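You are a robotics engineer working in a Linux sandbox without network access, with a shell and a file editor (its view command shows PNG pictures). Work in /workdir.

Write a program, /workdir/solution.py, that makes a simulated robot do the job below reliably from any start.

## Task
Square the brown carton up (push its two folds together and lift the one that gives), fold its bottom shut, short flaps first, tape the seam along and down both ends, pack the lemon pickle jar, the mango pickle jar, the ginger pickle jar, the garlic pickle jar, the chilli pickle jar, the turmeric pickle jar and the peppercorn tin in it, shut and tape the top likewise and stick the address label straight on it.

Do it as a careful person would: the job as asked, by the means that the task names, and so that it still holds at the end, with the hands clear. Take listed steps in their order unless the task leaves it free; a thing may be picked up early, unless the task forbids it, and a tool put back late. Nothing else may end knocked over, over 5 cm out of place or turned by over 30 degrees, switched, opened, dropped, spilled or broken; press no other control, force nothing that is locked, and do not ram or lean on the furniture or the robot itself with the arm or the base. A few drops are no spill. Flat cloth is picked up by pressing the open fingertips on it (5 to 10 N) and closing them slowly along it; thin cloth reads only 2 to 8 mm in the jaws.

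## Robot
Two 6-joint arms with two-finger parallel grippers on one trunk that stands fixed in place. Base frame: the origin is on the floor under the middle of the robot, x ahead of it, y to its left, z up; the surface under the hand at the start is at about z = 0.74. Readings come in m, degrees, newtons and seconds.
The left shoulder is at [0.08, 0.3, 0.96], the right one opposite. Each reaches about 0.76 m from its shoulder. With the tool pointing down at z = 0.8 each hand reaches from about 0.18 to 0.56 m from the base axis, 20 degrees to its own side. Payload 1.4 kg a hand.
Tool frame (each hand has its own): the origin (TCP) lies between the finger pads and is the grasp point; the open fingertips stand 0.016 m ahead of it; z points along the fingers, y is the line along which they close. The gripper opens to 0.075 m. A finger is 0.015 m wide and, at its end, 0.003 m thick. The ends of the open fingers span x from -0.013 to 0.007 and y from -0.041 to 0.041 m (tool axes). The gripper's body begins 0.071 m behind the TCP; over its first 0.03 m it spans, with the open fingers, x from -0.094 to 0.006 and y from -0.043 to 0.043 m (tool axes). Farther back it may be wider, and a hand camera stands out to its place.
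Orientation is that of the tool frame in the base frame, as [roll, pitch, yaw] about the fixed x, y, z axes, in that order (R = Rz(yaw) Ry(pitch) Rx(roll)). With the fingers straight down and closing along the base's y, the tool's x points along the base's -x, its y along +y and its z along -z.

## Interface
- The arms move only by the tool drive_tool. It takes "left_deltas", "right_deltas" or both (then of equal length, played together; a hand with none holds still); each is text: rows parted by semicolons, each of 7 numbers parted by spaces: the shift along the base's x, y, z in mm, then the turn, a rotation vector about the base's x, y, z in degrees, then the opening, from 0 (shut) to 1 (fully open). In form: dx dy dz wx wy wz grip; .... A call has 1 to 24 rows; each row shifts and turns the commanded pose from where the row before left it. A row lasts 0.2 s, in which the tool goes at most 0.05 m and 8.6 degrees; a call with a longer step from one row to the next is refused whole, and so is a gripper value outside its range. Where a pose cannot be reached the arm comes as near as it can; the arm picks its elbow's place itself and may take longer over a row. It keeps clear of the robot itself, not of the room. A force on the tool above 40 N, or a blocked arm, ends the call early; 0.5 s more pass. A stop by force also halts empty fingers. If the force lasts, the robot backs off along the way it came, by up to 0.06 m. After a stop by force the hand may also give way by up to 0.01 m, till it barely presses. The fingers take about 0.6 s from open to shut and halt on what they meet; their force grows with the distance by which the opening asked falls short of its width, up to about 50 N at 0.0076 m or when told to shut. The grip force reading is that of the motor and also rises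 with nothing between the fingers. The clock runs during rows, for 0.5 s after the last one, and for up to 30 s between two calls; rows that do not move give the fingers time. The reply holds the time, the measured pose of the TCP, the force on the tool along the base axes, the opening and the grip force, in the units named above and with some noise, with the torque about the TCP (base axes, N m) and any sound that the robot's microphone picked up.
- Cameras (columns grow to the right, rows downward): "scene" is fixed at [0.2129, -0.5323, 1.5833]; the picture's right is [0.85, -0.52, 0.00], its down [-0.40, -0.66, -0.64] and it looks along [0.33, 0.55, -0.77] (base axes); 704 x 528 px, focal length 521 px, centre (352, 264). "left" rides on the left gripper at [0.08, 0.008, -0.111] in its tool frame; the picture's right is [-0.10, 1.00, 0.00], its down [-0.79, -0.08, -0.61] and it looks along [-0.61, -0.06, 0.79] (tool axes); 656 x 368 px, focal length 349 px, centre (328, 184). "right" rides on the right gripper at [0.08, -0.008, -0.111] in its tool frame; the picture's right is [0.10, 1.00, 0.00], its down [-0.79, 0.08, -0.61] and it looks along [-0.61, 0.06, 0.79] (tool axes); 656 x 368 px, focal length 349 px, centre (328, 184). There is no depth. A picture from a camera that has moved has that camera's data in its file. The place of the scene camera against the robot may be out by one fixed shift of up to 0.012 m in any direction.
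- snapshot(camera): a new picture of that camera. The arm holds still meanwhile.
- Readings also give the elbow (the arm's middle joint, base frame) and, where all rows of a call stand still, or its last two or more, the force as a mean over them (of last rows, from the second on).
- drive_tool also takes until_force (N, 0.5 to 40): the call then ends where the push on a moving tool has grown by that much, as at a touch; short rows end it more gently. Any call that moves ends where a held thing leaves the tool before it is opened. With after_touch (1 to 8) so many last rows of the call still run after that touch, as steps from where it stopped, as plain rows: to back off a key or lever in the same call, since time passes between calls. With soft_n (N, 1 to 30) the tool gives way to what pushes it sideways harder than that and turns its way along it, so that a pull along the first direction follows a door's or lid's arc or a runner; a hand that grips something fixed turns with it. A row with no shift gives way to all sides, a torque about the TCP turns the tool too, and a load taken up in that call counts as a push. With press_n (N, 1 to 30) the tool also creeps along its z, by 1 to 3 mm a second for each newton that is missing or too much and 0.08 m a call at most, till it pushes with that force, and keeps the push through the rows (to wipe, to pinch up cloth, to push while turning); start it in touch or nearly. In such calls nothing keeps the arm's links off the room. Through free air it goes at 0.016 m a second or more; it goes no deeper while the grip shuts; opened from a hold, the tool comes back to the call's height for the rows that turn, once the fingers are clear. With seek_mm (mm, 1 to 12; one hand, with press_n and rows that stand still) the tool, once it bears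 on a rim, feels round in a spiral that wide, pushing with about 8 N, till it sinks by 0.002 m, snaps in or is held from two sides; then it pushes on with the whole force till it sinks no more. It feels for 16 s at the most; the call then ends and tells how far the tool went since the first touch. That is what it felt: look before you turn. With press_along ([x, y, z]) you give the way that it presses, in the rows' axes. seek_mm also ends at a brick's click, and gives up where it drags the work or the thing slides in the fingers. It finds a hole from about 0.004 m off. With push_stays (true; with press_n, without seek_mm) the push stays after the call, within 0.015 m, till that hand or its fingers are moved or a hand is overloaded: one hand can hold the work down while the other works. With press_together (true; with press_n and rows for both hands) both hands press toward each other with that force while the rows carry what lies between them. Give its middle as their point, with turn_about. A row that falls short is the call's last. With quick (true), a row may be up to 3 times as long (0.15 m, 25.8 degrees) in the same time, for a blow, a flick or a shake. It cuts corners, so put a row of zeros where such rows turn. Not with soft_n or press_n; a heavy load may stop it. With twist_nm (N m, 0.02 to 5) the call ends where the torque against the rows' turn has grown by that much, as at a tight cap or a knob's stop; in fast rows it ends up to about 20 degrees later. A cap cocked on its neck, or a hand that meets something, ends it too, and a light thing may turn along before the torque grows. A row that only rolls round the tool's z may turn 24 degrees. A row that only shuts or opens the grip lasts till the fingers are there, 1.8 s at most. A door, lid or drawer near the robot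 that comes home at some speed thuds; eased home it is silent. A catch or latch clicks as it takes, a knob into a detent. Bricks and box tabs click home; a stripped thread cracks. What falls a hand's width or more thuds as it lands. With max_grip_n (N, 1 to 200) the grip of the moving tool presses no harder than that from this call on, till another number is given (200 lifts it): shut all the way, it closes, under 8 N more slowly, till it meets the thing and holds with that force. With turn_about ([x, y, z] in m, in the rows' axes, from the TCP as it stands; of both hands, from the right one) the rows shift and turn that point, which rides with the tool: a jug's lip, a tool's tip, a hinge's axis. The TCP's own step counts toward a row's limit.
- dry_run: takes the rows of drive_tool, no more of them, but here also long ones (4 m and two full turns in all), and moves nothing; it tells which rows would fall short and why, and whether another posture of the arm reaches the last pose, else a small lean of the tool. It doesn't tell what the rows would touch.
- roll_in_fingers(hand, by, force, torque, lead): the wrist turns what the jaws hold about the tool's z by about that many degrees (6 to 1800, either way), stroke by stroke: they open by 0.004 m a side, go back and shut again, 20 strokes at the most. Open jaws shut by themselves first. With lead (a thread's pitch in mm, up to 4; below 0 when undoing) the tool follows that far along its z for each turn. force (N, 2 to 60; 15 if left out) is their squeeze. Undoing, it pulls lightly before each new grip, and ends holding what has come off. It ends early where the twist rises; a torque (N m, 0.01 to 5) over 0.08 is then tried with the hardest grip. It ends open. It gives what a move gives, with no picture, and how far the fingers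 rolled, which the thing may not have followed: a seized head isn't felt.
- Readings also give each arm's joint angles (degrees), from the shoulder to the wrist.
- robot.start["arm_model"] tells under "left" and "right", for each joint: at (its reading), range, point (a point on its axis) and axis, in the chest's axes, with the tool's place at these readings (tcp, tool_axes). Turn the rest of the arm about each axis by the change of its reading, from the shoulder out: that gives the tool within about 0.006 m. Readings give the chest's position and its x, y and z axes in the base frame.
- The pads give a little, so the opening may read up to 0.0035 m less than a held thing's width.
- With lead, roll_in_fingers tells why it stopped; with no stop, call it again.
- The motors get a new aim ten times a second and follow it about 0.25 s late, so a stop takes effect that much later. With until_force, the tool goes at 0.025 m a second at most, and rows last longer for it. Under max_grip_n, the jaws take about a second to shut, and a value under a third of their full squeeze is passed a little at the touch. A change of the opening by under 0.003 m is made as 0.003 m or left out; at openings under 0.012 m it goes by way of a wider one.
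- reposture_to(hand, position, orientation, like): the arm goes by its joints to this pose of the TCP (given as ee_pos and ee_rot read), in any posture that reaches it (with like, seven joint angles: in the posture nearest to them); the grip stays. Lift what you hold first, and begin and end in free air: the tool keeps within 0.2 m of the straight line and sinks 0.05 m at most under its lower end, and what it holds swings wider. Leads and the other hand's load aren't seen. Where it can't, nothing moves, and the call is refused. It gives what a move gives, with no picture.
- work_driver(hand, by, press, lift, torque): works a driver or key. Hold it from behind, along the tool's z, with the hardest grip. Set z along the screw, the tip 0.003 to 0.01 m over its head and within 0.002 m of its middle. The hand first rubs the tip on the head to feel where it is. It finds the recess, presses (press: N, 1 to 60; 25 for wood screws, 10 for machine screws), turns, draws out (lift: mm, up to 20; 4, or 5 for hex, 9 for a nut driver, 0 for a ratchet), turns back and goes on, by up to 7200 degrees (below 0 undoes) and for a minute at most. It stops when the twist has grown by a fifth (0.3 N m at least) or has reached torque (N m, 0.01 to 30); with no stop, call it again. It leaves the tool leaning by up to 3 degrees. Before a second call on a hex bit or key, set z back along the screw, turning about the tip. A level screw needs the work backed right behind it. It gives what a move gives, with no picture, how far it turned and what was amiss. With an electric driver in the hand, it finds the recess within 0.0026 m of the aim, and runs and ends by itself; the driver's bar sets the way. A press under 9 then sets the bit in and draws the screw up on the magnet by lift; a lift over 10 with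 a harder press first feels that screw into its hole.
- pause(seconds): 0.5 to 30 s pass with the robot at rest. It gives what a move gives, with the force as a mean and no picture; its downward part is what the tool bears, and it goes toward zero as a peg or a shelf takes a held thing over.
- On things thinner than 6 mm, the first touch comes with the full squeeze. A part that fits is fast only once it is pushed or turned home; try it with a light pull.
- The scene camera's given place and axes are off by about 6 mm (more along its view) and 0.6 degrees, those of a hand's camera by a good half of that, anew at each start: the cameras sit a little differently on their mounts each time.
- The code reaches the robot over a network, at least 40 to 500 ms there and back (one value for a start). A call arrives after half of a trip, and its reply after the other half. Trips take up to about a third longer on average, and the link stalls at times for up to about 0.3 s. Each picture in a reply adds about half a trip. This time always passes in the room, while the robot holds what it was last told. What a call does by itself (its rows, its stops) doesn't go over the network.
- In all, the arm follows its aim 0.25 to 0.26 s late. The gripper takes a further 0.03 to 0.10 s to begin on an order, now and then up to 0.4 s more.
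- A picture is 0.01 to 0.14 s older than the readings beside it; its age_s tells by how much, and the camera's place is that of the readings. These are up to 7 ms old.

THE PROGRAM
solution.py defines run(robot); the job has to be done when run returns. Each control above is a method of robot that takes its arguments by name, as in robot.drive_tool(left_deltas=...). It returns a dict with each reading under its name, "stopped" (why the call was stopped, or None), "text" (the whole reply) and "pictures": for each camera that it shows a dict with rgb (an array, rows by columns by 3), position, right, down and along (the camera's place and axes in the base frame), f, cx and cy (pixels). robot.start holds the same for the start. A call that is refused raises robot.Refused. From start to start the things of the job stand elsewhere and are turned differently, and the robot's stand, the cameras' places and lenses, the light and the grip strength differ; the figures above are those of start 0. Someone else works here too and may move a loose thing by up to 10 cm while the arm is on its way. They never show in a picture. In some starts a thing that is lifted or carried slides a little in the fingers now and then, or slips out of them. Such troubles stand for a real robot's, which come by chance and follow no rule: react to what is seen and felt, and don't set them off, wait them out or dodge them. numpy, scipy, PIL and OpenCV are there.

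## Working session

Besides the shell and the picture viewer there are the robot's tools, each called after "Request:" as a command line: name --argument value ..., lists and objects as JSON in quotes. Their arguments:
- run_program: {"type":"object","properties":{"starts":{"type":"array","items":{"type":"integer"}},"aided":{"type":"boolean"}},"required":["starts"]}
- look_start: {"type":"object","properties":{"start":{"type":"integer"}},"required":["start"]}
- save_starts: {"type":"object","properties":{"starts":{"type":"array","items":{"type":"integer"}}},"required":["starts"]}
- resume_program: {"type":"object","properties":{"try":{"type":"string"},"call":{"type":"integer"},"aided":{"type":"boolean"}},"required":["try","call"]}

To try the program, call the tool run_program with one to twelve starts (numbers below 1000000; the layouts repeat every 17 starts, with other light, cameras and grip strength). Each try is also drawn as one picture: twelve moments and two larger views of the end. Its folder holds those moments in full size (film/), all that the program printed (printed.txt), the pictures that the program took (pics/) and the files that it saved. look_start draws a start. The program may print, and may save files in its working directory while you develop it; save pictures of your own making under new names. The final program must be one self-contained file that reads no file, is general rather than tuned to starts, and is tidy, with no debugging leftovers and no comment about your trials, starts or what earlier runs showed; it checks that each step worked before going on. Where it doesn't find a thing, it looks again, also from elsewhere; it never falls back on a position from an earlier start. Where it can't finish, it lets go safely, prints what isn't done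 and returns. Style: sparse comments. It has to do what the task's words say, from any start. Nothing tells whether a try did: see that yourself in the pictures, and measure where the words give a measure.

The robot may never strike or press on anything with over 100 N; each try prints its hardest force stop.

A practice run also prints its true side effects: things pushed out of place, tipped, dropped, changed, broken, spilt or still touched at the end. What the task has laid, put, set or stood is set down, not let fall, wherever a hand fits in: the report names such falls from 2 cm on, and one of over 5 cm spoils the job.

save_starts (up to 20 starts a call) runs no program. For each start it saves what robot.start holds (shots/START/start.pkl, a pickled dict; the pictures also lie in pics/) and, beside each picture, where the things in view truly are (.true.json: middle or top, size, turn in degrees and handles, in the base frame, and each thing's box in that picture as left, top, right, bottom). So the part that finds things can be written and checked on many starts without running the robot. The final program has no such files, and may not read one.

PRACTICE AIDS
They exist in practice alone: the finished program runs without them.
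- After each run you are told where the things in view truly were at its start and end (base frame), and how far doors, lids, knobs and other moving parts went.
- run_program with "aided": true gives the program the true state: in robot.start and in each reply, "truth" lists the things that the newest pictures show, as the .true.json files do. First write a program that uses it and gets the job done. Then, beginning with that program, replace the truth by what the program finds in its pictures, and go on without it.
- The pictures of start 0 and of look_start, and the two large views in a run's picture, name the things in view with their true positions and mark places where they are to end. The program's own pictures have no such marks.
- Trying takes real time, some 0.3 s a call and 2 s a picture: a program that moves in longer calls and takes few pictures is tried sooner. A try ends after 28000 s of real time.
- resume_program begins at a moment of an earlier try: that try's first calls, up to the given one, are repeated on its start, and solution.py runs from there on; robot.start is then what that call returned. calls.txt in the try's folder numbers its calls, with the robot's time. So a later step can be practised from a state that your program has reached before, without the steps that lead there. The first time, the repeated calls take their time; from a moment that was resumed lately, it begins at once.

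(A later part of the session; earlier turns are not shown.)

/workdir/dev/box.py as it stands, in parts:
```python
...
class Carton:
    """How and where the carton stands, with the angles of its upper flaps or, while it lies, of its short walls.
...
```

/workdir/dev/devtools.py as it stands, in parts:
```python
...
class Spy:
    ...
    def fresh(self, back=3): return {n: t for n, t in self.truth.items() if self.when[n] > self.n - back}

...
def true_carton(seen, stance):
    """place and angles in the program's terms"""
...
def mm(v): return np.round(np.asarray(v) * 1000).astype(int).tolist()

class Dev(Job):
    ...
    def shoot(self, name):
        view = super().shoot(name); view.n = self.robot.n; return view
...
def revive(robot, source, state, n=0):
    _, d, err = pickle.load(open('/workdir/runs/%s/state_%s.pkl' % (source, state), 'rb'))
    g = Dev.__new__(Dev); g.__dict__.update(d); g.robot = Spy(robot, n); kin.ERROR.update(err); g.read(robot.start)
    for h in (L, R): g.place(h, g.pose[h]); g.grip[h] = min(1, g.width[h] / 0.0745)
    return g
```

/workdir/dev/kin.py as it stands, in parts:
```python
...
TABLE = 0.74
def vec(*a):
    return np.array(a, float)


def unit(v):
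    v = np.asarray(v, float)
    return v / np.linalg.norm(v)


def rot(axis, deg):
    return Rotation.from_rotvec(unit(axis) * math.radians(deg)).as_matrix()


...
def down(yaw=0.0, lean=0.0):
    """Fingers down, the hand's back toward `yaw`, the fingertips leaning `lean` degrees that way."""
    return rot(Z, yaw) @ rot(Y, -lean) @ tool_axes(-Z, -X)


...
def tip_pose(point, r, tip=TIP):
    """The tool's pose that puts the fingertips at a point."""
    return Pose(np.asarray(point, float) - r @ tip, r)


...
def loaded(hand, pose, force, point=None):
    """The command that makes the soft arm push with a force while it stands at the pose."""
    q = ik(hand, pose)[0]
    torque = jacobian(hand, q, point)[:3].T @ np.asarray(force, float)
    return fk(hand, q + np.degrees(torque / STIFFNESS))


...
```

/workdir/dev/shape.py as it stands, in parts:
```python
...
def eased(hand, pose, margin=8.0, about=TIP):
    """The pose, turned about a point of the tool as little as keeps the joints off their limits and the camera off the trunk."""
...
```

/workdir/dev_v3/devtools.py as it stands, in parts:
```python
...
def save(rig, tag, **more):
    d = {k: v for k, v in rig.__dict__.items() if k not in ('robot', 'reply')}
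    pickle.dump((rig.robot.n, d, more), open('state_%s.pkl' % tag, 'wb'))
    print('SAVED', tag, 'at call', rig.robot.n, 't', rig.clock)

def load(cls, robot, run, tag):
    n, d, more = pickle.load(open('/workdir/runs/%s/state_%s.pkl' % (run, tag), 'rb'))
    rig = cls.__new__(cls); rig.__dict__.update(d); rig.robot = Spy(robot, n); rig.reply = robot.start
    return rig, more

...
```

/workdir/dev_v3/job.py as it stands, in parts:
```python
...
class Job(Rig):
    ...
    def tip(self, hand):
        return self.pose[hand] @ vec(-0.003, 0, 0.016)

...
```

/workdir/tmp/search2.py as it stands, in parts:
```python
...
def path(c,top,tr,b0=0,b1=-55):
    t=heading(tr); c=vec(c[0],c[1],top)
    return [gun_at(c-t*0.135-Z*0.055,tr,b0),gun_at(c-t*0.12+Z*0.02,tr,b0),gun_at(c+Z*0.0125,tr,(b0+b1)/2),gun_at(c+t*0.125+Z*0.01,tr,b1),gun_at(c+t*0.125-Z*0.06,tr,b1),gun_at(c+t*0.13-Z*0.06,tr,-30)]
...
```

```bash
cd /workdir; cat dev/box.py dev/gun.py dev/jars.py dev/sight.py; cat tmp/w.py; ls runs | tail -30
```

```text
from kin import *
from kin import _turn
from shape import *
HALF_L, HALF_W, WALL, FLAP = 0.11, 0.08, 0.096, 0.08
ENDS, SIDES = (X, -X), (Y, -Y)
LYING, BOTTOM_UP, ON_END, UPRIGHT = 'lying', 'bottom up', 'on end', 'upright'
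# Where the carton stands (x, y, heading of its seam) for both hands to reach its bottom, its inside and its top.
BOTTOM_WORK, TURNING, PACKING, TOP_WORK = (0.455, -0.045, 127), (0.46, -0.06, 146), (0.375, 0.05, 143), (0.457, -0.06, 141)
LABEL_Z = TABLE + 0.075


def hand_axes(toward, lean, spin=0.0):
    return down(toward, lean) @ rot(Z, spin)


def level(x, y, z, yaw):
    return Pose((x, y, z), _turn(2, yaw))


def flap_frame(box, out, angle):
    """A flap's frame: origin mid-hinge, x along the hinge, y toward its free edge, z out of its outer face."""
    a = math.radians(angle)
    hinge = out * (HALF_L - 0.002) - 0.004 * Z if out[0] else out * (HALF_W - 0.002)
    up, normal = Z * math.cos(a) - out * math.sin(a), out * math.cos(a) + Z * math.sin(a)
    return box @ Pose(hinge, np.column_stack([(-out[1], out[0], 0), up, normal]))


def standing_quads(angles, depth):
    quads = []
    for out, angle in zip(ENDS + SIDES, angles):
        a = math.radians(angle)
        hinge = out * HALF_L - 0.004 * Z if out[0] else out * HALF_W
        half = (HALF_W if out[0] else HALF_L) * vec(-out[1], out[0], 0)
        edge = hinge + (FLAP + 0.001) * (Z * math.cos(a) - out * math.sin(a))
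        low = hinge * vec(1, 1, 0) - depth * Z
        quads += [(low - half, low + half, hinge + half, hinge - half), (hinge - 0.97 * half, hinge + 0.97 * half, edge + 0.97 * half, edge - 0.97 * half)]
    return np.array(quads + [(*quads[0][:2], *quads[2][:2])])


def lying_quads(angle):
    a = math.radians(angle)
    rise = 2 * HALF_W * vec(-math.cos(a), 0, math.sin(a)) + 0.003 * Z
    ring = [vec(HALF_L, 0, 0.003), vec(-HALF_L, 0, 0.003), vec(-HALF_L, 0, 0.003) + rise, vec(HALF_L, 0, 0.003) + rise]
    wide = [(WALL / 2 + FLAP + extra) * Y for extra in (0.001, -0.003) * 2]
    return np.array([(p - w, p + w, q + w, q - w) for p, q, w in zip(ring, ring[1:] + ring[:1], wide)])


class Carton:
    """How and where the carton stands, with the angles of its upper flaps or, while it lies, of its short walls.

    Its frame lies in the middle of the upper rim, or of the wall that it lies on, with x along the long walls."""

    def __init__(self, stance, place, angles=(0, 0, 0, 0)):
        self.stance, self.place, self.angles = stance, np.array(place, float), np.array(angles, float)
        depth = WALL + (FLAP + 0.001 if stance == BOTTOM_UP else 0.002)
        self.frame = level(place[0], place[1], TABLE + {LYING: 0, ON_END: HALF_L}.get(stance, depth), place[2])
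        if stance == ON_END:
            self.frame = self.frame @ Pose(r=rot(Y, 90))
        self.quads = self.frame @ (lying_quads(*angles) if stance == LYING else standing_quads(angles, depth))

    def moved(self, place):
        return Carton(self.stance, place, self.angles)

    def folded(self, *angles):
        return Carton(self.stance, self.place, angles)

    def near(self, place, within, turned):
        return np.linalg.norm(self.place[:2] - place[:2]) < within and abs(self.place[2] - place[2]) < turned

    def blocks(self):
        sides = [(q.mean(0), q[1] - q[0], q[3] - q[0]) for q in self.quads]
        return [(Pose(middle, tool_axes(np.cross(a, b), a)), vec(np.linalg.norm(a), np.linalg.norm(b), 0.005) / 2) for middle, a, b in sides]


def corners(xs, ys, zs):
    return np.array(list(itertools.product(xs, ys, zs)))


def feeder_solids(v):
    """The dark feeder and the label on it, whose middle and heading are given."""
    label = level(v[0], v[1], LABEL_Z, v[2])
    return [label @ corners((-0.027, 0.082), (-0.058, 0.058), (TABLE - LABEL_Z, -0.001)), label @ corners((-0.057, 0.057), (-0.038, 0.038), [0])]


def label_block(label):
    return label @ Pose((0.012, 0, -0.037)), vec(0.07, 0.058, 0.038)
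from box import *

# The tape gun's frame lies in the middle of its handle, x toward the roller, z along the reel's axle.
ROLLER, REEL, REEL_R = vec(0.237, -0.046, 0), vec(0.128, 0.025, 0.027), 0.0375
REEL_RIM = np.array([REEL + REEL_R * heading(a) for a in range(0, 360, 20)])
GUN_BALLS = np.array([(x, 0, 0, 0.022) for x in (-0.05, -0.015, 0.015, 0.05)] + [(*(REEL + 0.028 * heading(a))[:2], 0, 0.032) for a in range(0, 360, 60)]
                     + [(0.2, -0.015, 0, 0.03), (0.234, -0.033, 0.014, 0.016), (0.234, -0.033, -0.014, 0.016)])


def handle_grip(along, slant, camera, deep):
    return Pose((along, 0, -deep), tool_axes(rot(Y, -slant) @ -Z, camera))


# The tool in the gun's frame: to turn the gun on the table, to take it for taping, and as it then sits.
TURN_GRIP, TAPE_GRIP, HOLD = handle_grip(0.015, 0, -X, 0.008), handle_grip(0.05, 20, X, 0.008), handle_grip(0.05, 20, X, 0.003)


def gun_by_reel(x, y, yaw):
    return level(x, y, TABLE + 0.029, yaw) @ Pose(-REEL * vec(1, 1, 0))


def gun_solids(gun):
    """The red parts of the gun."""
    return [gun @ corners((-0.06, 0.065), (-0.011, 0.011), (-0.017, 0.017)), gun @ REEL_RIM]


def gun_block(gun):
    return gun @ Pose((0.095, 0.01, 0)), vec(0.16, 0.07, 0.03)


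def gun_at(point, travel, tilt):
    """The upright gun with its roller at a point, tilted forward along its travel."""
    r = rot(Z, travel) @ rot(Y, -tilt) @ np.column_stack([-Z, -X, Y])
    return Pose(point - r @ ROLLER, r)


def gun_command(gun, force=(0, 0, 0)):
    """The right tool's command that carries the gun at this pose, its roller pushing with the force."""
    q = ik(R, gun @ HOLD)[0]
    torque = jacobian(R, q, gun @ vec(0.115, 0.015, 0))[:3].T @ vec(0, 0, 4.0) + jacobian(R, q, gun @ ROLLER)[:3].T @ np.asarray(force, float)
    return fk(R, q + np.degrees(torque / STIFFNESS))
from box import *

# Places in the carton (along, across), the lean of the hand, and the side to which its camera points.
SLOTS = [(-0.077, 0, 35, X), (0.077, 0, 0, X), (-0.039, 0.047, 0, Y), (-0.039, -0.047, 0, -Y),
         (0.039, 0.047, 0, Y), (0.039, -0.047, 0, -Y), (0.002, 0, 0, X)]
FLOOR = TABLE + 0.009
LEANS = (0, 14, 26, 36, 46, 54)


def jar_block(top):
    return Pose(top * vec(1, 1, 0.5) + Z * TABLE / 2), vec(0.022, 0.022, (top[2] - TABLE) / 2)


def jar_gap(balls, tops):
    """The least distance of balls from standing jars, each given by the middle of its lid."""
    if not len(tops):
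        return 1.0
    d = balls[:, None, :3] - np.asarray(tops)
    return (np.hypot(np.maximum(np.hypot(d[..., 0], d[..., 1]) - 0.025, 0), np.maximum(d[..., 2], 0)) - balls[:, 3:]).min()


def jar_grip(hand, top, lean, deep, others, blocks):
    """The best way down to a standing jar at this lean: its merit (1 is roomy) and the poses to look from, pause at and grip in."""
    best = -1.0, None
    for yaw in range(-105, 106, 15) if lean == 0 else range(-45, 46, 15):
        toward = bearing(top - foot(hand)) + yaw
        pose = Pose(top - Z * (deep + 0.00022 * lean), down(toward, lean))
        path = [Pose(pose.p + (0.035 + 0.0005 * lean) * Z - (0.01 + 0.001 * lean) * pose.r[:, 2], down(toward, 0.7 * lean)),
                pose.shifted(0.035 * Z - 0.01 * pose.r[:, 2]), pose]
        merit = min(min(ik(hand, p)[1] for p in path[1:]) / 10, 1) - 0.0005 * abs(yaw)
        if merit > max(best[0], 0.2):
            balls = np.vstack([all_balls(hand, p, 0.072) for p in path[1:]])
            room = min(jar_gap(balls, others), clearance(balls[:, :3], balls[:, 3], blocks + [TOP, TRUNK]))
            best = max(best, (min(merit, room / 0.016), path), key=lambda way: way[0])
    return best
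from motion import *
from shape import *
from scipy import ndimage


def sample(image, uv):
    uv = np.asarray(uv, np.float32)
    if not uv.size:
        return np.zeros(uv.shape[:-1] + image.shape[2:], image.dtype)
    flat = uv.reshape(-1, uv.shape[-2], 2)
    return cv2.remap(image, flat[..., 0], flat[..., 1], cv2.INTER_LINEAR).reshape(uv.shape[:-1] + image.shape[2:])


def plane(x0, x1, y0, y1, z, step):
    xs, ys = np.meshgrid(np.arange(x0, x1, step), np.arange(y0, y1, step), indexing='ij')
    return np.stack([xs, ys, np.full(xs.shape, z)], -1)


def ramp(value, low, high):
    return np.clip((value - low) / (high - low), 0, 1)


class View:
    """A picture, the place it was taken from, and which of its pixels the arms leave free."""

    def __init__(self, name, shot, read=None, joints=None):
        self.name, self.q, self.f, self.centre = name, joints, shot['f'], vec(shot['cx'], shot['cy']) - 0.5
        axes = Rotation.from_matrix(np.column_stack([shot['right'], shot['down'], shot['along']])).as_matrix()
        self.pose = self.given = Pose(shot['position'], axes)
        self.log = np.log(cv2.GaussianBlur(shot['rgb'].astype(np.float32), (0, 0), 0.8) + 12)
        self.usable = np.ones(self.log.shape[:2], np.float32)
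        if joints is not None:
            self.mount = camera_mount(name)
            self.foot = self.given @ (fk(name, read, AS_READ) @ self.mount).inv()

    def correct(self, arm, lens):
        """Puts the camera where it truly was, given the errors of its arm and of its own seat."""
        pose = self.given if self.q is None else self.foot @ fk(self.name, self.q, arm) @ self.mount
        self.pose = pose @ Pose(lens[:3], rexp(lens[3:]))

    def project(self, points, pose=None):
        pose = pose or self.pose
        c = (np.asarray(points, float) - pose.p) @ pose.r
        return self.centre + self.f * c[..., :2] / np.maximum(c[..., 2:], 1e-3)

    def on_plane(self, uv, z):
        ray = self.pose.r @ np.r_[(uv - self.centre) / self.f, 1]
        return self.pose.p + ray * (z - self.pose.p[2]) / ray[2]

    def hide_fingers(self, opening):
        mask = np.zeros(self.usable.shape, np.uint8)
        profile = ((0.001, 0.008, 0.002), (0.015, 0.014, 0.004), (0.03, 0.023, 0.009), (0.045, 0.035, 0.017), (0.06, 0.052, 0.023), (0.08, 0.08, 0.026))
        for side in (-1, 1):
            rings = [[(x, side * (opening / 2 + y), 0.018 - back) for x in (0.007, -reach) for y in (0, rib)] for back, reach, rib in profile]
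            for a, b in zip(rings, rings[1:]):
                cv2.fillConvexPoly(mask, cv2.convexHull(self.project(a + b, self.mount).astype(np.int32)), 1)
        mask[int(0.84 * len(mask)):] = 1
        self.usable[cv2.dilate(mask, np.ones((9, 9), np.uint8)) > 0] = 0

    def hide(self, balls):
        for ball in balls:
            way = (ball[:3] - self.pose.p) @ self.pose.r
            if way[2] > 0.5 * np.linalg.norm(way) > ball[3]:
                size = self.f * (ball[3] + 0.006) * np.linalg.norm(way) / way[2] ** 2
                cv2.circle(self.usable, tuple(int(v) for v in self.project(ball[:3])), int(size), 0, -1)

    def table_colour(self):
        uv = self.project(plane(0.28, 0.7, -0.5, 0.45, TABLE, 0.01))
        seen = sample(self.log, uv)[sample(self.usable, uv) > 0.99]
        grey = seen[(np.ptp(seen, axis=1) < 0.25) & (seen.mean(1) > 4.2)]
        return np.median(grey, 0) if len(grey) > 40 else None

    def balance(self, cast):
        self.log = self.log - (cast - cast.mean()).astype(np.float32)
        self.red, self.yellow = self.log[..., 0] - self.log[..., 1], self.log[..., 1] - self.log[..., 2]
        self.tan = ramp(np.minimum(self.red, self.yellow), 0.07, 0.19)
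        self.crimson = ramp(self.red - self.yellow, 0.1, 0.5)
        self.dark = ramp(float(cast.mean()) - self.log.max(2), 0.45, 0.85)


def discs(view, z, radius, area, least=0.5):
    """Level discs of one even colour: for each the share of its rim that is seen, its middle, radius and colour."""
    grid = plane(*area, z, radius / 14)
    uv = view.project(grid)
    flat, usable = sample(view.log, uv), (sample(view.usable, uv) > 0.99).astype(np.float32)
    gx, gy = (cv2.Sobel(flat, cv2.CV_32F, *d) / 8 for d in ((0, 1), (1, 0)))
    xx, xy, yy = (gx * gx).sum(2), (gx * gy).sum(2), (gy * gy).sum(2)
    ring, seen = np.zeros_like(usable), np.zeros_like(usable)
    for c, s, _ in (heading(a).tolist() for a in range(0, 180, 15)):
        across = np.maximum(xx * c * c + 2 * xy * c * s + yy * s * s, 0)
        edge = np.minimum(np.sqrt(across) - 0.5 * np.sqrt(np.maximum(xx + yy - across, 0)), 0.06) / 0.06
        edge = cv2.dilate(edge * usable, np.ones((3, 3)))
        for reach in (-14, 14):
            back = np.float32([[1, 0, reach * s], [0, 1, reach * c]])
            ring += cv2.warpAffine(edge, back, usable.shape[::-1])
            seen += cv2.warpAffine(usable, back, usable.shape[::-1])
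    core = cv2.getStructuringElement(cv2.MORPH_ELLIPSE, (21, 21)).astype(np.float32)
    rough = cv2.filter2D(np.minimum(np.sqrt(xx + yy), 0.1) * usable, -1, core) / (cv2.filter2D(usable, -1, core) + 1)
    score = cv2.GaussianBlur((ring / np.maximum(seen, 19) - 14 * rough) * usable, (0, 0), 1)
    found = [rim_of(view, point, radius) for point in grid[(score == ndimage.maximum_filter(score, 21)) & (score > 0.33)]]
    return sorted((disc for disc in found if disc[0] > least and 0.78 < disc[2] / radius < 1.2), key=lambda disc: -disc[0])


def rim_of(view, middle, radius):
    around = np.array([heading(a) for a in range(0, 360, 6)])
    radii = np.arange(0.6, 1.4, 0.02) * radius
    for _ in range(2):
        uv = view.project(middle + around[:, None] * radii[:, None])
        strip, usable = sample(view.log, uv), sample(view.usable, uv) > 0.99
        step = np.linalg.norm(ndimage.gaussian_filter1d(strip, 1.5, axis=1, order=1), axis=2) * usable
        peak = (step == ndimage.maximum_filter1d(step, 5, axis=1)) & (step > np.maximum(0.009, 0.2 * step.max(1, keepdims=True)))
        peak[:, [0, -1]] = False
        good = peak.any(1) & usable[np.arange(len(around)), peak.argmax(1) + 1]
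        if good.sum() < 20:
            return 0.0, middle, radius, None
        points, fit = (around * radii[peak.argmax(1), None])[good, :2], vec(0, 0, radius)
        for scale in np.r_[0.15, 0.1, 0.06, 0.04, [0.025] * 6] * radius:
            d = np.linalg.norm(points - fit[:2], axis=1)
            weight = 1 / (1 + ((d - fit[2]) / scale) ** 2)
            rows = np.vstack([np.column_stack([(points - fit[:2]) / d[:, None], np.ones(len(d))]) * weight[:, None], 0.3 * np.eye(3)])
            fit += np.linalg.lstsq(rows, np.r_[(d - fit[2]) * weight, 0, 0, 0.3 * (radius - fit[2])], rcond=None)[0]
        middle = middle + vec(*fit[:2], 0)
    pixel = np.linalg.norm(middle - view.pose.p) / view.f
    share = np.sum(np.abs(d - fit[2]) < max(0.035 * radius, 0.8 * pixel)) / len(around)
    return share, middle, fit[2], np.median(strip[good, :6].reshape(-1, 3), 0)


def silhouette(view, solids, shrink=1):
    """The pixels that convex pieces, each given by its corners, would cover."""
    mask = np.zeros((len(view.usable) // shrink, view.usable.shape[1] // shrink), np.uint8)
    for corners in solids:
        if ((corners - view.pose.p) @ view.pose.r[:, 2]).min() > 0.01:
            uv = np.clip((view.project(corners) + 0.5) / shrink - 0.5, -3000, 3000)
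            cv2.fillConvexPoly(mask, cv2.convexHull(np.round(uv * 16).astype(np.int32)), 1, cv2.LINE_8, 4)
    return mask


def outline_match(view, quads, reach):
    """Pairs the outline of flat pieces with the carton's edge in the picture; returns a function giving the misses in pixels."""
    mask, corners = silhouette(view, quads), view.project(quads)
    pieces, weights, normals = [], [], []
    for k, i in np.ndindex(len(quads), 4):
        along = corners[k, i - 1] - corners[k, i]
        normal = vec(along[1], -along[0]) / (np.linalg.norm(along) + 1e-9)
        for t in np.linspace(0, 1, 2 + int(np.linalg.norm(quads[k, i - 1] - quads[k, i]) / 0.015))[1:-1]:
            pieces.append(k)
            weights.append(np.eye(4)[i] * t + np.eye(4)[i - 1] * (1 - t))
            normals.append(normal * np.sign(normal @ (corners[k, i] - corners[k].mean(0))))
    pieces, weights, normals = np.array(pieces), np.array(weights), np.array(normals)
    uv = view.project(np.einsum('ni,nij->nj', weights, quads[pieces]))
    offsets = np.arange(-reach - 5, reach + 5.1, 0.5)
    at = uv[:, None] + normals[:, None] * offsets[:, None]
    fall = -7.5 * ndimage.gaussian_filter1d(sample(view.tan, at), 3, axis=1, order=1)
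    fall *= (ndimage.minimum_filter1d(sample(view.usable, at), 9, axis=1) > 0.99) & (np.abs(offsets) <= reach)
    best = np.arange(len(uv)), (fall * np.exp(-0.5 * (offsets / reach) ** 2)).argmax(1)
    keep = (fall[best] > 0.45) & (sample(mask, uv + 2 * normals) == 0)
    pieces, weights, normals, uv = pieces[keep], weights[keep], normals[keep], at[best][keep]
    return lambda moved: ((view.project(np.einsum('ni,nij->nj', weights, moved[pieces])) - uv) * normals).sum(1)


def cover(views, shade, model, starts, steps, spread, shrink=2, holes=0):
    """Moves a model till its pieces cover the most pixels of a shade and the fewest others; its last pieces may be holes.

    Returns its merit, its values, and the share of its pixels that agree."""
    images = []
    for view in views:
        size = (view.usable.shape[1] // shrink, len(view.usable) // shrink)
        images.append([cv2.resize(a, size, interpolation=cv2.INTER_AREA) for a in ((getattr(view, shade) - 0.5) * view.usable, view.usable)])

    def masks(v):
        solids = model(v)
        for view in views:
            mask = silhouette(view, solids, shrink).astype(np.float32)
            yield mask - 2 * silhouette(view, solids[-holes:], shrink) if holes else mask

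    def merit(v, start):
        return sum(np.vdot(image, mask) for (image, _), mask in zip(images, masks(v))) * shrink ** 2 - 8 * np.sum(((v - start) / spread) ** 2)

    v = start = max(np.array(starts, float), key=lambda v: merit(v, v))
    best = merit(v, v)
    for scale in (1, 0.5, 0.25, 0.1, 0.04):
        for _ in range(12):
            before = v
            for step in np.diag(steps) * scale:
                for trial in (v + step, v - step):
                    value = merit(trial, start)
                    if value > best:
                        v, best = trial, value
                        break
            if v is before:
                break
            value = merit(2 * v - before, start)
            if value > best:
                v, best = 2 * v - before, value
    seen = sum(np.vdot(usable, np.abs(mask)) for (_, usable), mask in zip(images, masks(v))) * shrink ** 2
    return best, v, 0.5 + merit(v, v) / max(seen, 1000)
import sys,glob,time,json,pickle,os,re
sys.path.insert(0,'/workdir/dev');sys.path.insert(0,'/workdir/tmp')
from devtools import *
from PIL import Image,ImageDraw
from mont import mont
def log(run):
    out=[];f=open('/workdir/runs/%s/log.pkl'%run,'rb')
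    while True:
        try: out.append(pickle.load(f))
        except EOFError: return out
def shot(path):
    path=path.replace('.png','');j=json.load(open(path+'.json'));j['rgb']=np.array(Image.open(path+'.png').convert('RGB'));return j
class Run:
    def __init__(s,run,state=None):
        s.run=run; s.log=log(run); st=sorted(glob.glob('/workdir/runs/%s/state_*.pkl'%run),key=os.path.getmtime)
        n,s.d,s.err=pickle.load(open(st[-1],'rb')); s.err={h:np.r_[e,0][:10] for h,e in s.err.items()}; ERROR.update(s.err)
        fs=sorted((f for f in glob.glob('/workdir/runs/%s/pics/*.png'%run) if '/000_' not in f),key=lambda f:int(f.split('/')[-1].split('_')[0])); s.snaps={}; last=None
        ns=[e for e in s.log if e[1]=='snapshot']; fs=fs[len(fs)-len(ns):] if len(fs)>len(ns) else fs; k=0
        for n,name,a,r in s.log:
            if 'clock' in r: last=r
            if name=='snapshot': s.snaps[n]=(fs[k],a['camera'],last,r); k+=1
    def view(s,n):
        ERROR.update(s.err); f,h,last,r=s.snaps[n]; p=shot(f); Q={x:joints_from_reading(x,last[x+'_joint angles']) for x in (L,R)}
        c=View(h,p,Q.get(h),Q.get(h)); c.truth={t['name']:t for t in r.get('truth',[])}; c.rgb=p['rgb']; c.n=n; c.last=last
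        if h!='scene': c.hide_fingers(last[h+'_width'])
        c.correct(ERROR.get(h),s.d['lenses'][h]); c.balance(s.d['casts'][h])
        for x in (L,R):
            if x!=h: c.hide(all_balls(x,fk(x,Q[x]),last[x+'_width']))
        return c
    def show(s,ns,cols=2,scale=0.7): mont([s.snaps[n][0] for n in ns],'/workdir/tmp/m.png',cols,scale)
if __name__=='__main__':
    r=Run(sorted(os.path.basename(d) for d in glob.glob('/workdir/runs/%s'%sys.argv[1]))[-1]); ks=sorted(r.snaps)
    ns=[min(ks,key=lambda k:abs(k-int(a))) for a in sys.argv[4:]]; print(ns); r.show(ns,int(sys.argv[2]),float(sys.argv[3]))
077_start18
077_start22
077_start28
077_start31
077_start33
078_start17
079_start18
079_start22
079_start28
079_start31
079_start33
080_start0
080_start13
080_start16
080_start3
080_start7
080_start9
081_start0
081_start13
081_start16
081_start3
081_start7
081_start9
082_start6
083_start0
083_start13
083_start16
083_start3
084_start16
085_start16
```

View /workdir/start0/pics/000_scene.png

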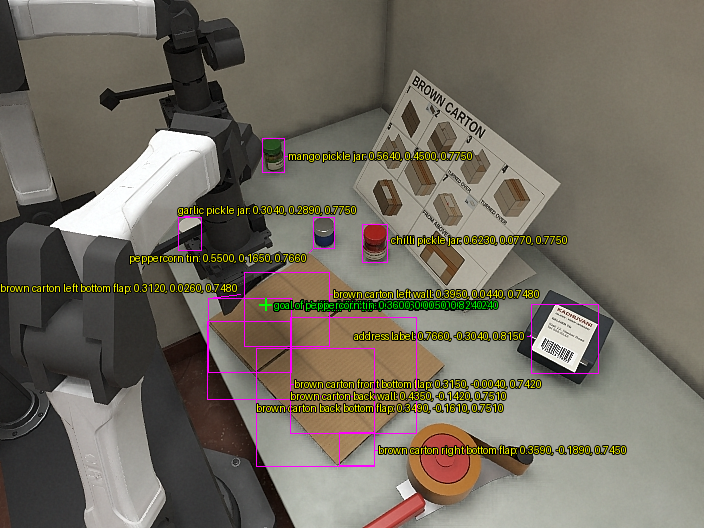

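```bash
cd /workdir; python - <<'E'
import json,glob,pickle
for s in (0,16):
    for f in sorted(glob.glob('shots/%d/pics/*.true.json'%s))[:3]:
        j=json.load(open(f))
        for t in (j if isinstance(j,list) else j.get('things',j)):
            if 'carton' in t['name'] and 'scene' in f: print(s,{k:v for k,v in t.items() if k not in('box',)})
E
ls runs/085_start16 runs/085_start16/pics | head -60; cat runs/084_start16/printed.txt runs/085_start16/printed.txt | cut -c1-400
```

```text
0 {'name': 'brown carton', 'centre': [0.401, 0.014, 0.742], 'size': [0.22, 0.096, 0.004], 'yaw': -78.0, 'tilt': 0, 'foot_top_z': [0.74, 0.744]}
0 {'name': 'brown carton inside', 'top': [0.36, 0.005, 0.824], 'size': [0.208, 0.148], 'yaw': -78.0}
0 {'name': 'brown carton left bottom flap', 'centre': [0.312, 0.026, 0.748], 'handles': [[0.286, -0.006, 0.749]], 'moves': 'turns', 'axis': [0.21, -0.98, 0.03], 'pivot': [0.352, 0.034, 0.748], 'now': 0.0, 'shut_open': [90.0, 0.0]}
0 {'name': 'brown carton front bottom flap', 'centre': [0.315, -0.004, 0.742], 'handles': [[0.275, 0.023, 0.742]], 'moves': 'turns', 'axis': [-0.21, 0.98, 0.0], 'pivot': [0.354, 0.004, 0.742], 'now': -0.0, 'shut_open': [90.0, 0.0]}
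0 {'name': 'brown carton back bottom flap', 'centre': [0.349, -0.161, 0.751], 'handles': [[0.325, -0.202, 0.751]], 'moves': 'turns', 'axis': [0.21, -0.98, 0.0], 'pivot': [0.388, -0.152, 0.751], 'now': 0.0, 'shut_open': [90.0, 0.0]}
0 {'name': 'brown carton left wall', 'centre': [0.395, 0.044, 0.748], 'moves': 'turns', 'axis': [-0.98, -0.21, 0.0], 'pivot': [0.412, -0.034, 0.749], 'now': 2.0, 'shut_open': [90.0, 0.0]}
0 {'name': 'brown carton right bottom flap', 'centre': [0.359, -0.189, 0.745], 'handles': [[0.322, -0.171, 0.744]], 'moves': 'turns', 'axis': [-0.21, 0.98, -0.03], 'pivot': [0.399, -0.181, 0.745], 'now': -0.0, 'shut_open': [90.0, 0.0]}
0 {'name': 'brown carton back wall', 'centre': [0.435, -0.142, 0.751], 'moves': 'turns', 'axis': [-0.98, -0.21, 0.0], 'pivot': [0.459, -0.249, 0.749], 'now': 178.0, 'shut_open': [90.0, 0.0]}
16 {'name': 'brown carton', 'centre': [0.485, 0.03, 0.742], 'size': [0.22, 0.096, 0.004], 'yaw': -90.0, 'tilt': 0, 'foot_top_z': [0.74, 0.743]}
16 {'name': 'brown carton inside', 'top': [0.443, 0.03, 0.823], 'size': [0.208, 0.148], 'yaw': -90.0}
16 {'name': 'brown carton front bottom flap', 'centre': [0.396, 0.03, 0.742], 'handles': [[0.364, 0.066, 0.742]], 'moves': 'turns', 'axis': [0.0, 1.0, 0.0], 'pivot': [0.437, 0.03, 0.742], 'now': 0.0, 'shut_open': [90.0, 0.0]}
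16 {'name': 'brown carton back bottom flap', 'centre': [0.396, -0.13, 0.751], 'handles': [[0.364, -0.166, 0.751]], 'moves': 'turns', 'axis': [0.0, -1.0, 0.0], 'pivot': [0.437, -0.13, 0.751], 'now': 0.0, 'shut_open': [90.0, 0.0]}
16 {'name': 'brown carton left bottom flap', 'centre': [0.4, 0.06, 0.748], 'handles': [[0.368, 0.034, 0.749]], 'moves': 'turns', 'axis': [0.0, -1.0, 0.03], 'pivot': [0.441, 0.06, 0.748], 'now': 0.0, 'shut_open': [90.0, 0.0]}
16 {'name': 'brown carton right bottom flap', 'centre': [0.4, -0.16, 0.745], 'handles': [[0.368, -0.134, 0.744]], 'moves': 'turns', 'axis': [0.0, 1.0, -0.03], 'pivot': [0.441, -0.16, 0.745], 'now': -0.0, 'shut_open': [90.0, 0.0]}
16 {'name': 'brown carton back wall', 'centre': [0.485, -0.13, 0.751], 'moves': 'turns', 'axis': [-1.0, 0.0, 0.0], 'pivot': [0.485, -0.24, 0.749], 'now': 178.0, 'shut_open': [90.0, 0.0]}
16 {'name': 'brown carton left wall', 'centre': [0.485, 0.06, 0.748], 'moves': 'turns', 'axis': [-1.0, 0.0, 0.0], 'pivot': [0.485, -0.02, 0.749], 'now': 2.0, 'shut_open': [90.0, 0.0]}
runs/085_start16:
calls.txt
film
film.png
log.pkl
moves.txt
pics
printed.txt
solution.py

runs/085_start16/pics:
086_scene.json
086_scene.png
089_left.json
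089_left.png
090_right.json
090_right.png
091_scene.json
091_scene.png
095_scene.json
095_scene.png
097_scene.json
097_scene.png
099_scene.json
099_scene.png
100_left.json
100_left.png
101_right.json
101_right.png
103_scene.json
103_scene.png
105_scene.json
105_scene.png
110_left.json
110_left.png
111_right.json
111_right.png
112_scene.json
112_scene.png
116_scene.json
116_scene.png
118_scene.json
118_scene.png
120_scene.json
120_scene.png
122_scene.json
122_scene.png
124_scene.json
124_scene.png
128_left.json
128_left.png
129_right.json
129_right.png
130_scene.json
130_scene.png
134_scene.json
134_scene.png
136_scene.json
136_scene.png
138_scene.json
35 25 0 0.004 [2, 8] 0/3: 2.0 t0 z[3, 6] | 0/14: 2.0 t0 z[5, 8] | 4/14: 2.0 t2 z[5, 16] | 4/20: 2.0 t2 z[5, 21] | 4/27: 2.0 t2 z[7, 22]
5 25 0 0 [1, 4] 0/3: 2.0 t0 z[4, 5] | 0/14: 2.0 t1 z[6, 5] | 4/14: 2.0 t1 z[6, 14] | 4/20: 2.0 t2 z[8, 19] | 4/27: 2.0 t2 z[9, 19]
5 25 0 0.004 [1, 8] 0/3: 2.0 t0 z[2, 6] | 0/14: 2.0 t1 z[5, 8] | 4/14: 2.0 t1 z[5, 17] | 4/20: 2.0 t2 z[6, 21] | 4/27: 2.0 t2 z[7, 21]
5 12 0 0 [1, 3] 0/3: 2.0 t0 z[3, 8] | 0/14: 2.0 t1 z[5, 10] | 4/14: 2.0 t1 z[5, 13] | 4/20: 2.0 t2 z[9, 15] | 4/27: 2.0 t2 z[10, 15]
35 12 0 0.004 [1, 7] 0/3: 2.0 t1 z[2, 11] | 0/14: 2.0 t1 z[5, 12] | 4/14: 2.0 t2 z[5, 17] | 4/20: 2.0 t2 z[6, 19] | 4/27: 2.0 t2 z[7, 20]
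35 25 0.003 0.004 [4, 8] 0/3: 2.0 t0 z[4, 7] | 0/14: 2.0 t0 z[5, 9] | 4/14: 2.0 t2 z[5, 21] | 4/20: 2.0 t3 z[6, 23] | 4/27: 2.0 t2 z[10, 24]
35 25 0 0.004 right [2, 8] 0.00/3: 2.0 t0 z[3, 5] F[ 3. -4.] | 0.00/14: 2.0 t0 z[6, 8] F[ 13. -14.] | 0.02/20: 2.0 t3 z[9, 25] F[ 19. -20.] | 0.02/32: 2.0 t3 z[11, 29] F[ 30. -30.] | 0.05/32: 2.0 t7 z[13, 54] F[ 27. -29.]
25 25 0.001 0.001 left [2, 5] 0.00/3: 2.0 t0 z[6, 4] F[ 3. -4.] | 0.00/14: 2.0 t1 z[10, 5] F[ 12. -14.] | 0.02/20: 2.0 t3 z[20, 7] F[ 19. -19.] | 0.02/32: 2.0 t3 z[25, 10] F[ 29. -30.] | 0.05/32: 2.0 t6 z[47, 11] F[ 27. -28.]
35 25 0 0.007 right [2, 11] 0.00/3: 2.0 t0 z[2, 8] F[ 3. -4.] | 0.00/14: 2.0 t0 z[7, 10] F[ 14. -13.] | 0.02/20: 2.0 t3 z[8, 30] F[ 18. -18.] | 0.02/32: 2.0 t4 z[10, 34] F[ 27. -30.] | 0.05/32: 2.0 t7 z[13, 55] F[ 28. -28.]
35 25 0 0.001 both [2, 5] 0.00/3: 2.0 t0 z[3, 5] F[ 5. -3.] | 0.00/14: 2.0 t0 z[4, 6] F[ 14. -14.] | 0.02/20: 2.0 t1 z[25, 21] F[ 19. -18.] | 0.02/32: 2.0 t1 z[28, 25] F[ 29. -29.] | 0.05/32: 2.0 t2 z[57, 51] F[ 30. -29.]
```

```bash
cd /workdir; python - <<'E'
from PIL import Image
a=Image.open('runs/085_start16/pics/100_left.png');b=Image.open('runs/085_start16/pics/101_right.png')
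m=Image.new('RGB',(1312,736+368))
m.paste(a,(0,0));m.paste(b,(656,0))
m.paste(a.crop((230,130,449,376)).resize((656,736),Image.LANCZOS),(0,368));m.paste(b.crop((130,130,349,376)).resize((656,736),Image.LANCZOS),(656,368));m.save('tmp/m.png')
E
```

```text
(no output)
```

View /workdir/tmp/m.png

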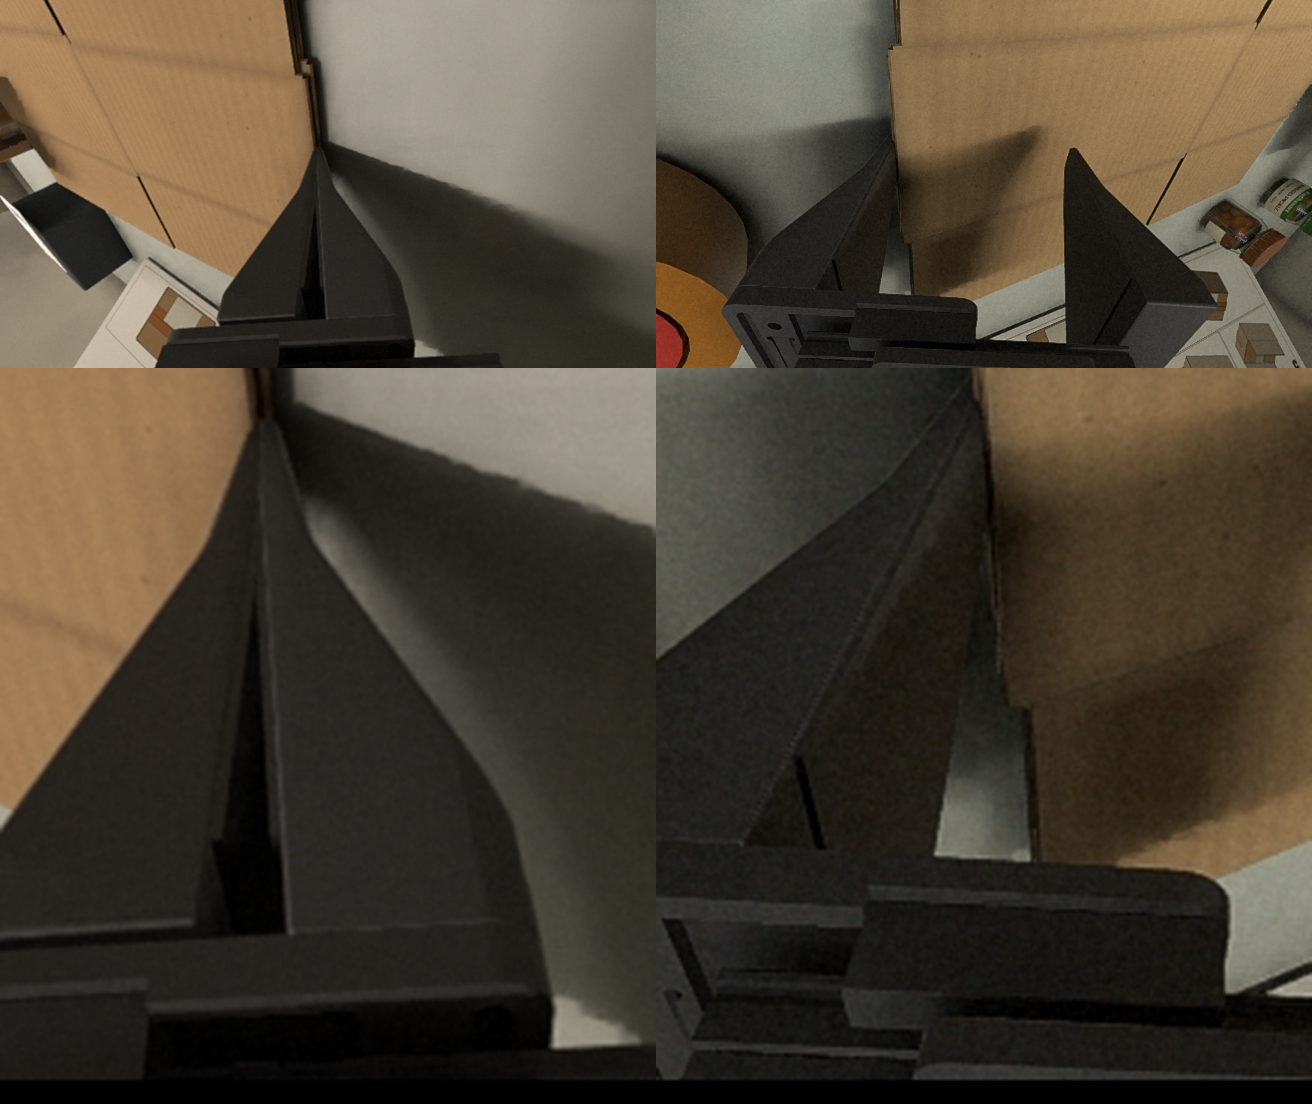

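```bash
cd /workdir; cat > solution.py <<'E'
import sys; sys.path.insert(0,'/workdir/dev')
from devtools import *
def run(robot):
    g=revive(robot,'083_start16',1,70); g.jars={}
    pad = vec(-0.003, -0.0375, 0.016)
    def state():
        g.shoot('scene'); T=g.robot.fresh(1); return true_carton(T,LYING), T.get('brown carton',{}).get('tilt')
    for k,(hl,hr) in enumerate(((0.002,0.009),(0.0,0.009),(0.002,0.011),(0.002,0.007),(0.004,0.009))):
        g.shoot(L); g.shoot(R); g.shoot('scene'); c=true_carton(g.robot.fresh(3),LYING); base=Carton(LYING,c[:3],[2]).frame; lev={L:0,R:0}
        def hands(up, force=0.0, off=0.0, lift=0.0):
            turn = base.r @ rot(Z, -90)
            stop = base @ vec(HALF_L + 0.004+off, 0, lift + lev[L])
            fold = base @ vec(0.004 - HALF_L - off - 2 * HALF_W, 0, up + lift + lev[R])
            left = eased(L, tip_pose(stop, turn @ rot(X, -35) @ down())); right = eased(R, tip_pose(fold, turn @ rot(X, 25) @ down(), pad), 8, pad)
            push = force * unit(stop - fold)
            return {L: loaded(L, left, -push), R: loaded(R, right, push)}
        def zs(): return {L:g.tip(L)[2]-TABLE,R:(g.pose[R]@pad)[2]-TABLE}
        g.go(hands(0,0,0.02,0.015)); g.go(hands(0,0,0.02,-0.008),speed=0.05,rest=1)
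        z0=zs(); want={L:z0[L]+hl,R:z0[R]+hr}; lev=dict(want); out=[]
        for i in range(4):
            g.go(hands(0,0,0.015),speed=0.05); z=zs(); out.append('o%s'%mm([z[h]-z0[h] for h in z]))
            for h in z: lev[h]+=0.7*(want[h]-z[h])
            g.go(hands(0,2),speed=0.04,rest=1); z=zs(); out.append('i%s'%mm([z[h]-z0[h] for h in z]))
            if all(abs(want[h]-z[h])<0.0012 for h in z): break
            for h in z: lev[h]+=0.7*(want[h]-z[h])
        for a,f in ((0,8),(0.02,12),(0.02,16),(0.02,21),(0.02,26),(0.02,32)):
            g.go(hands(a,f),speed=0.06,rest=2); F=g.robot.last; s,t=state(); z=zs(); out.append('%d: %s t%s z%s'%(-F['right_wrist_force'][1],None if s is None else round(s[3],1),t,mm([z[h]-z0[h] for h in z])))
            if s is not None and s[3]>5: break
        print(hl,hr,mm(list(z0.values())),'wall',c[3],' | '.join(out))
        g.go(hands(-0.008,8),speed=0.05); g.go(hands(0,0,0.03,0.004)); g.go(hands(0,0,0.03,0.06))
E
```

```text
(no output)
```

Request:
resume_program --try "083_start16" --call 70 --aided true

```text
start 16: the program ran to its end; ended at 194 s after 100 calls; force stops 0; side effects: none; picture: runs/086_start16/film.png
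truly, at the start (base frame, m): brown carton middle [0.485, 0.03, 0.742], turned -90.0 degrees; lemon pickle jar middle [0.614, 0.384, 0.775], turned -97.0 degrees; brown carton inside top [0.443, 0.03, 0.823], turned -90.0 degrees; mango pickle jar middle [0.659, 0.267, 0.775], turned -32.0 degrees; ginger pickle jar middle [0.664, 0.148, 0.775], turned 95.0 degrees; garlic pickle jar middle [0.4, 0.392, 0.775], turned -12.0 degrees; chilli pickle jar middle [0.47, 0.221, 0.775], turned 180.0 degrees; turmeric pickle jar middle [0.373, 0.186, 0.775], turned 87.0 degrees; peppercorn tin middle [0.652, -0.042, 0.766], turned -121.0 degrees; address label middle [0.7, -0.31, 0.815], turned -90.0 degrees; brown carton front bottom flap middle [0.396, 0.03, 0.742], turned to 0.0 degrees (shut 90.0, open 0.0); brown carton back bottom flap middle [0.396, -0.13, 0.751], turned to 0.0 degrees (shut 90.0, open 0.0); brown carton left bottom flap middle [0.4, 0.06, 0.748], turned to 0.0 degrees (shut 90.0, open 0.0); brown carton right bottom flap middle [0.4, -0.16, 0.745], turned to -0.0 degrees (shut 90.0, open 0.0); brown carton back wall middle [0.485, -0.13, 0.751], turned to 178.0 degrees (shut 90.0, open 0.0); brown carton left wall middle [0.485, 0.06, 0.748], turned to 2.0 degrees (shut 90.0, open 0.0)
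truly, at the end (base frame, m): brown carton middle [0.486, 0.054, 0.742], turned -90.0 degrees; lemon pickle jar middle [0.614, 0.384, 0.775], turned -97.0 degrees; brown carton inside top [0.444, 0.054, 0.823], turned -90.0 degrees; mango pickle jar middle [0.659, 0.267, 0.775], turned -32.0 degrees; ginger pickle jar middle [0.664, 0.148, 0.775], turned 95.0 degrees; garlic pickle jar middle [0.4, 0.392, 0.775], turned -12.0 degrees; chilli pickle jar middle [0.477, 0.415, 0.775], turned 176.0 degrees; turmeric pickle jar middle [0.435, 0.299, 0.775], turned 106.0 degrees; peppercorn tin middle [0.509, 0.352, 0.766], turned -53.0 degrees; address label middle [0.7, -0.31, 0.815], turned -90.0 degrees; brown carton right wall middle [0.484, -0.137, 0.745], turned to 2.0 degrees (shut 90.0, open 0.0); brown carton left wall middle [0.486, 0.084, 0.748], turned to 2.0 degrees (shut 90.0, open 0.0); brown carton back wall middle [0.485, -0.106, 0.751], turned to 178.0 degrees (shut 90.0, open 0.0); brown carton right top flap middle [0.569, -0.137, 0.745], turned to 0.0 degrees (shut 90.0, open 0.0); brown carton right bottom flap middle [0.4, -0.136, 0.745], turned to 0.0 degrees (shut 90.0, open 0.0); brown carton left bottom flap middle [0.401, 0.084, 0.748], turned to 0.0 degrees (shut 90.0, open 0.0)
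truly, parts that move: brown carton front bottom flap turns from 90 (shut) to 0 (open) degrees: 0 at the start, 0 to 0 on the way, 0 at the end; brown carton back bottom flap turns from 90 (shut) to 0 (open) degrees: 0 at the start, 0 to 0 on the way, 0 at the end; brown carton left bottom flap turns from 90 (shut) to 0 (open) degrees: 0 at the start, 0 to 0 on the way, 0 at the end; brown carton right bottom flap turns from 90 (shut) to 0 (open) degrees: -0 at the start, -0 to -0 on the way, 0 at the end; brown carton back wall turns from 90 (shut) to 0 (open) degrees: 178 at the start, 172.4 to 178 on the way, 178 at the end; brown carton left wall turns from 90 (shut) to 0 (open) degrees: 2 at the start, 2 to 7.6 on the way, 2 at the end; brown carton right wall turns from 90 (shut) to 0 (open) degrees: 2 at the start, 2 to 7.6 on the way, 2 at the end; brown carton right top flap turns from 90 (shut) to 0 (open) degrees: -0 at the start, -0 to -0 on the way, 0 at the end
0.002 0.009 [2, 3] wall 2.0 o[1, 8] | i[3, 11] | o[2, 10] | i[3, 10] | o[2, 10] | i[3, 9] | o[2, 10] | i[3, 9] | 8: 2.0 t0 z[4, 9] | 11: 7.6 t1 z[6, 23]
0.0 0.009 [1, 4] wall 2.0 o[1, 7] | i[3, 12] | o[1, 14] | i[2, 10] | o[1, 9] | i[1, 10] | o[0, 8] | i[1, 8] | 8: 2.0 t0 z[1, 8] | 11: 7.0 t0 z[3, 21]
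0.002 0.011 [2, 4] wall 2.0 o[1, 10] | i[4, 15] | o[4, 14] | i[5, 13] | o[3, 11] | i[1, 10] | 9: 2.0 t0 z[1, 11] | 11: 2.0 t2 z[2, 24] | 15: 7.5 t0 z[3, 25]
0.002 0.007 [2, 4] wall 2.0 o[1, 3] | i[3, 10] | o[2, 10] | i[3, 9] | o[4, 7] | i[5, 6] | o[1, 9] | i[2, 8] | 7: 2.0 t0 z[2, 8] | 11: 6.6 t0 z[2, 21]
0.004 0.009 [1, 4] wall 2.0 o[2, 6] | i[7, 15] | o[6, 12] | i[7, 11] | o[4, 9] | i[3, 9] | 7: 2.0 t0 z[3, 9] | 12: 7.1 t0 z[6, 22]
```

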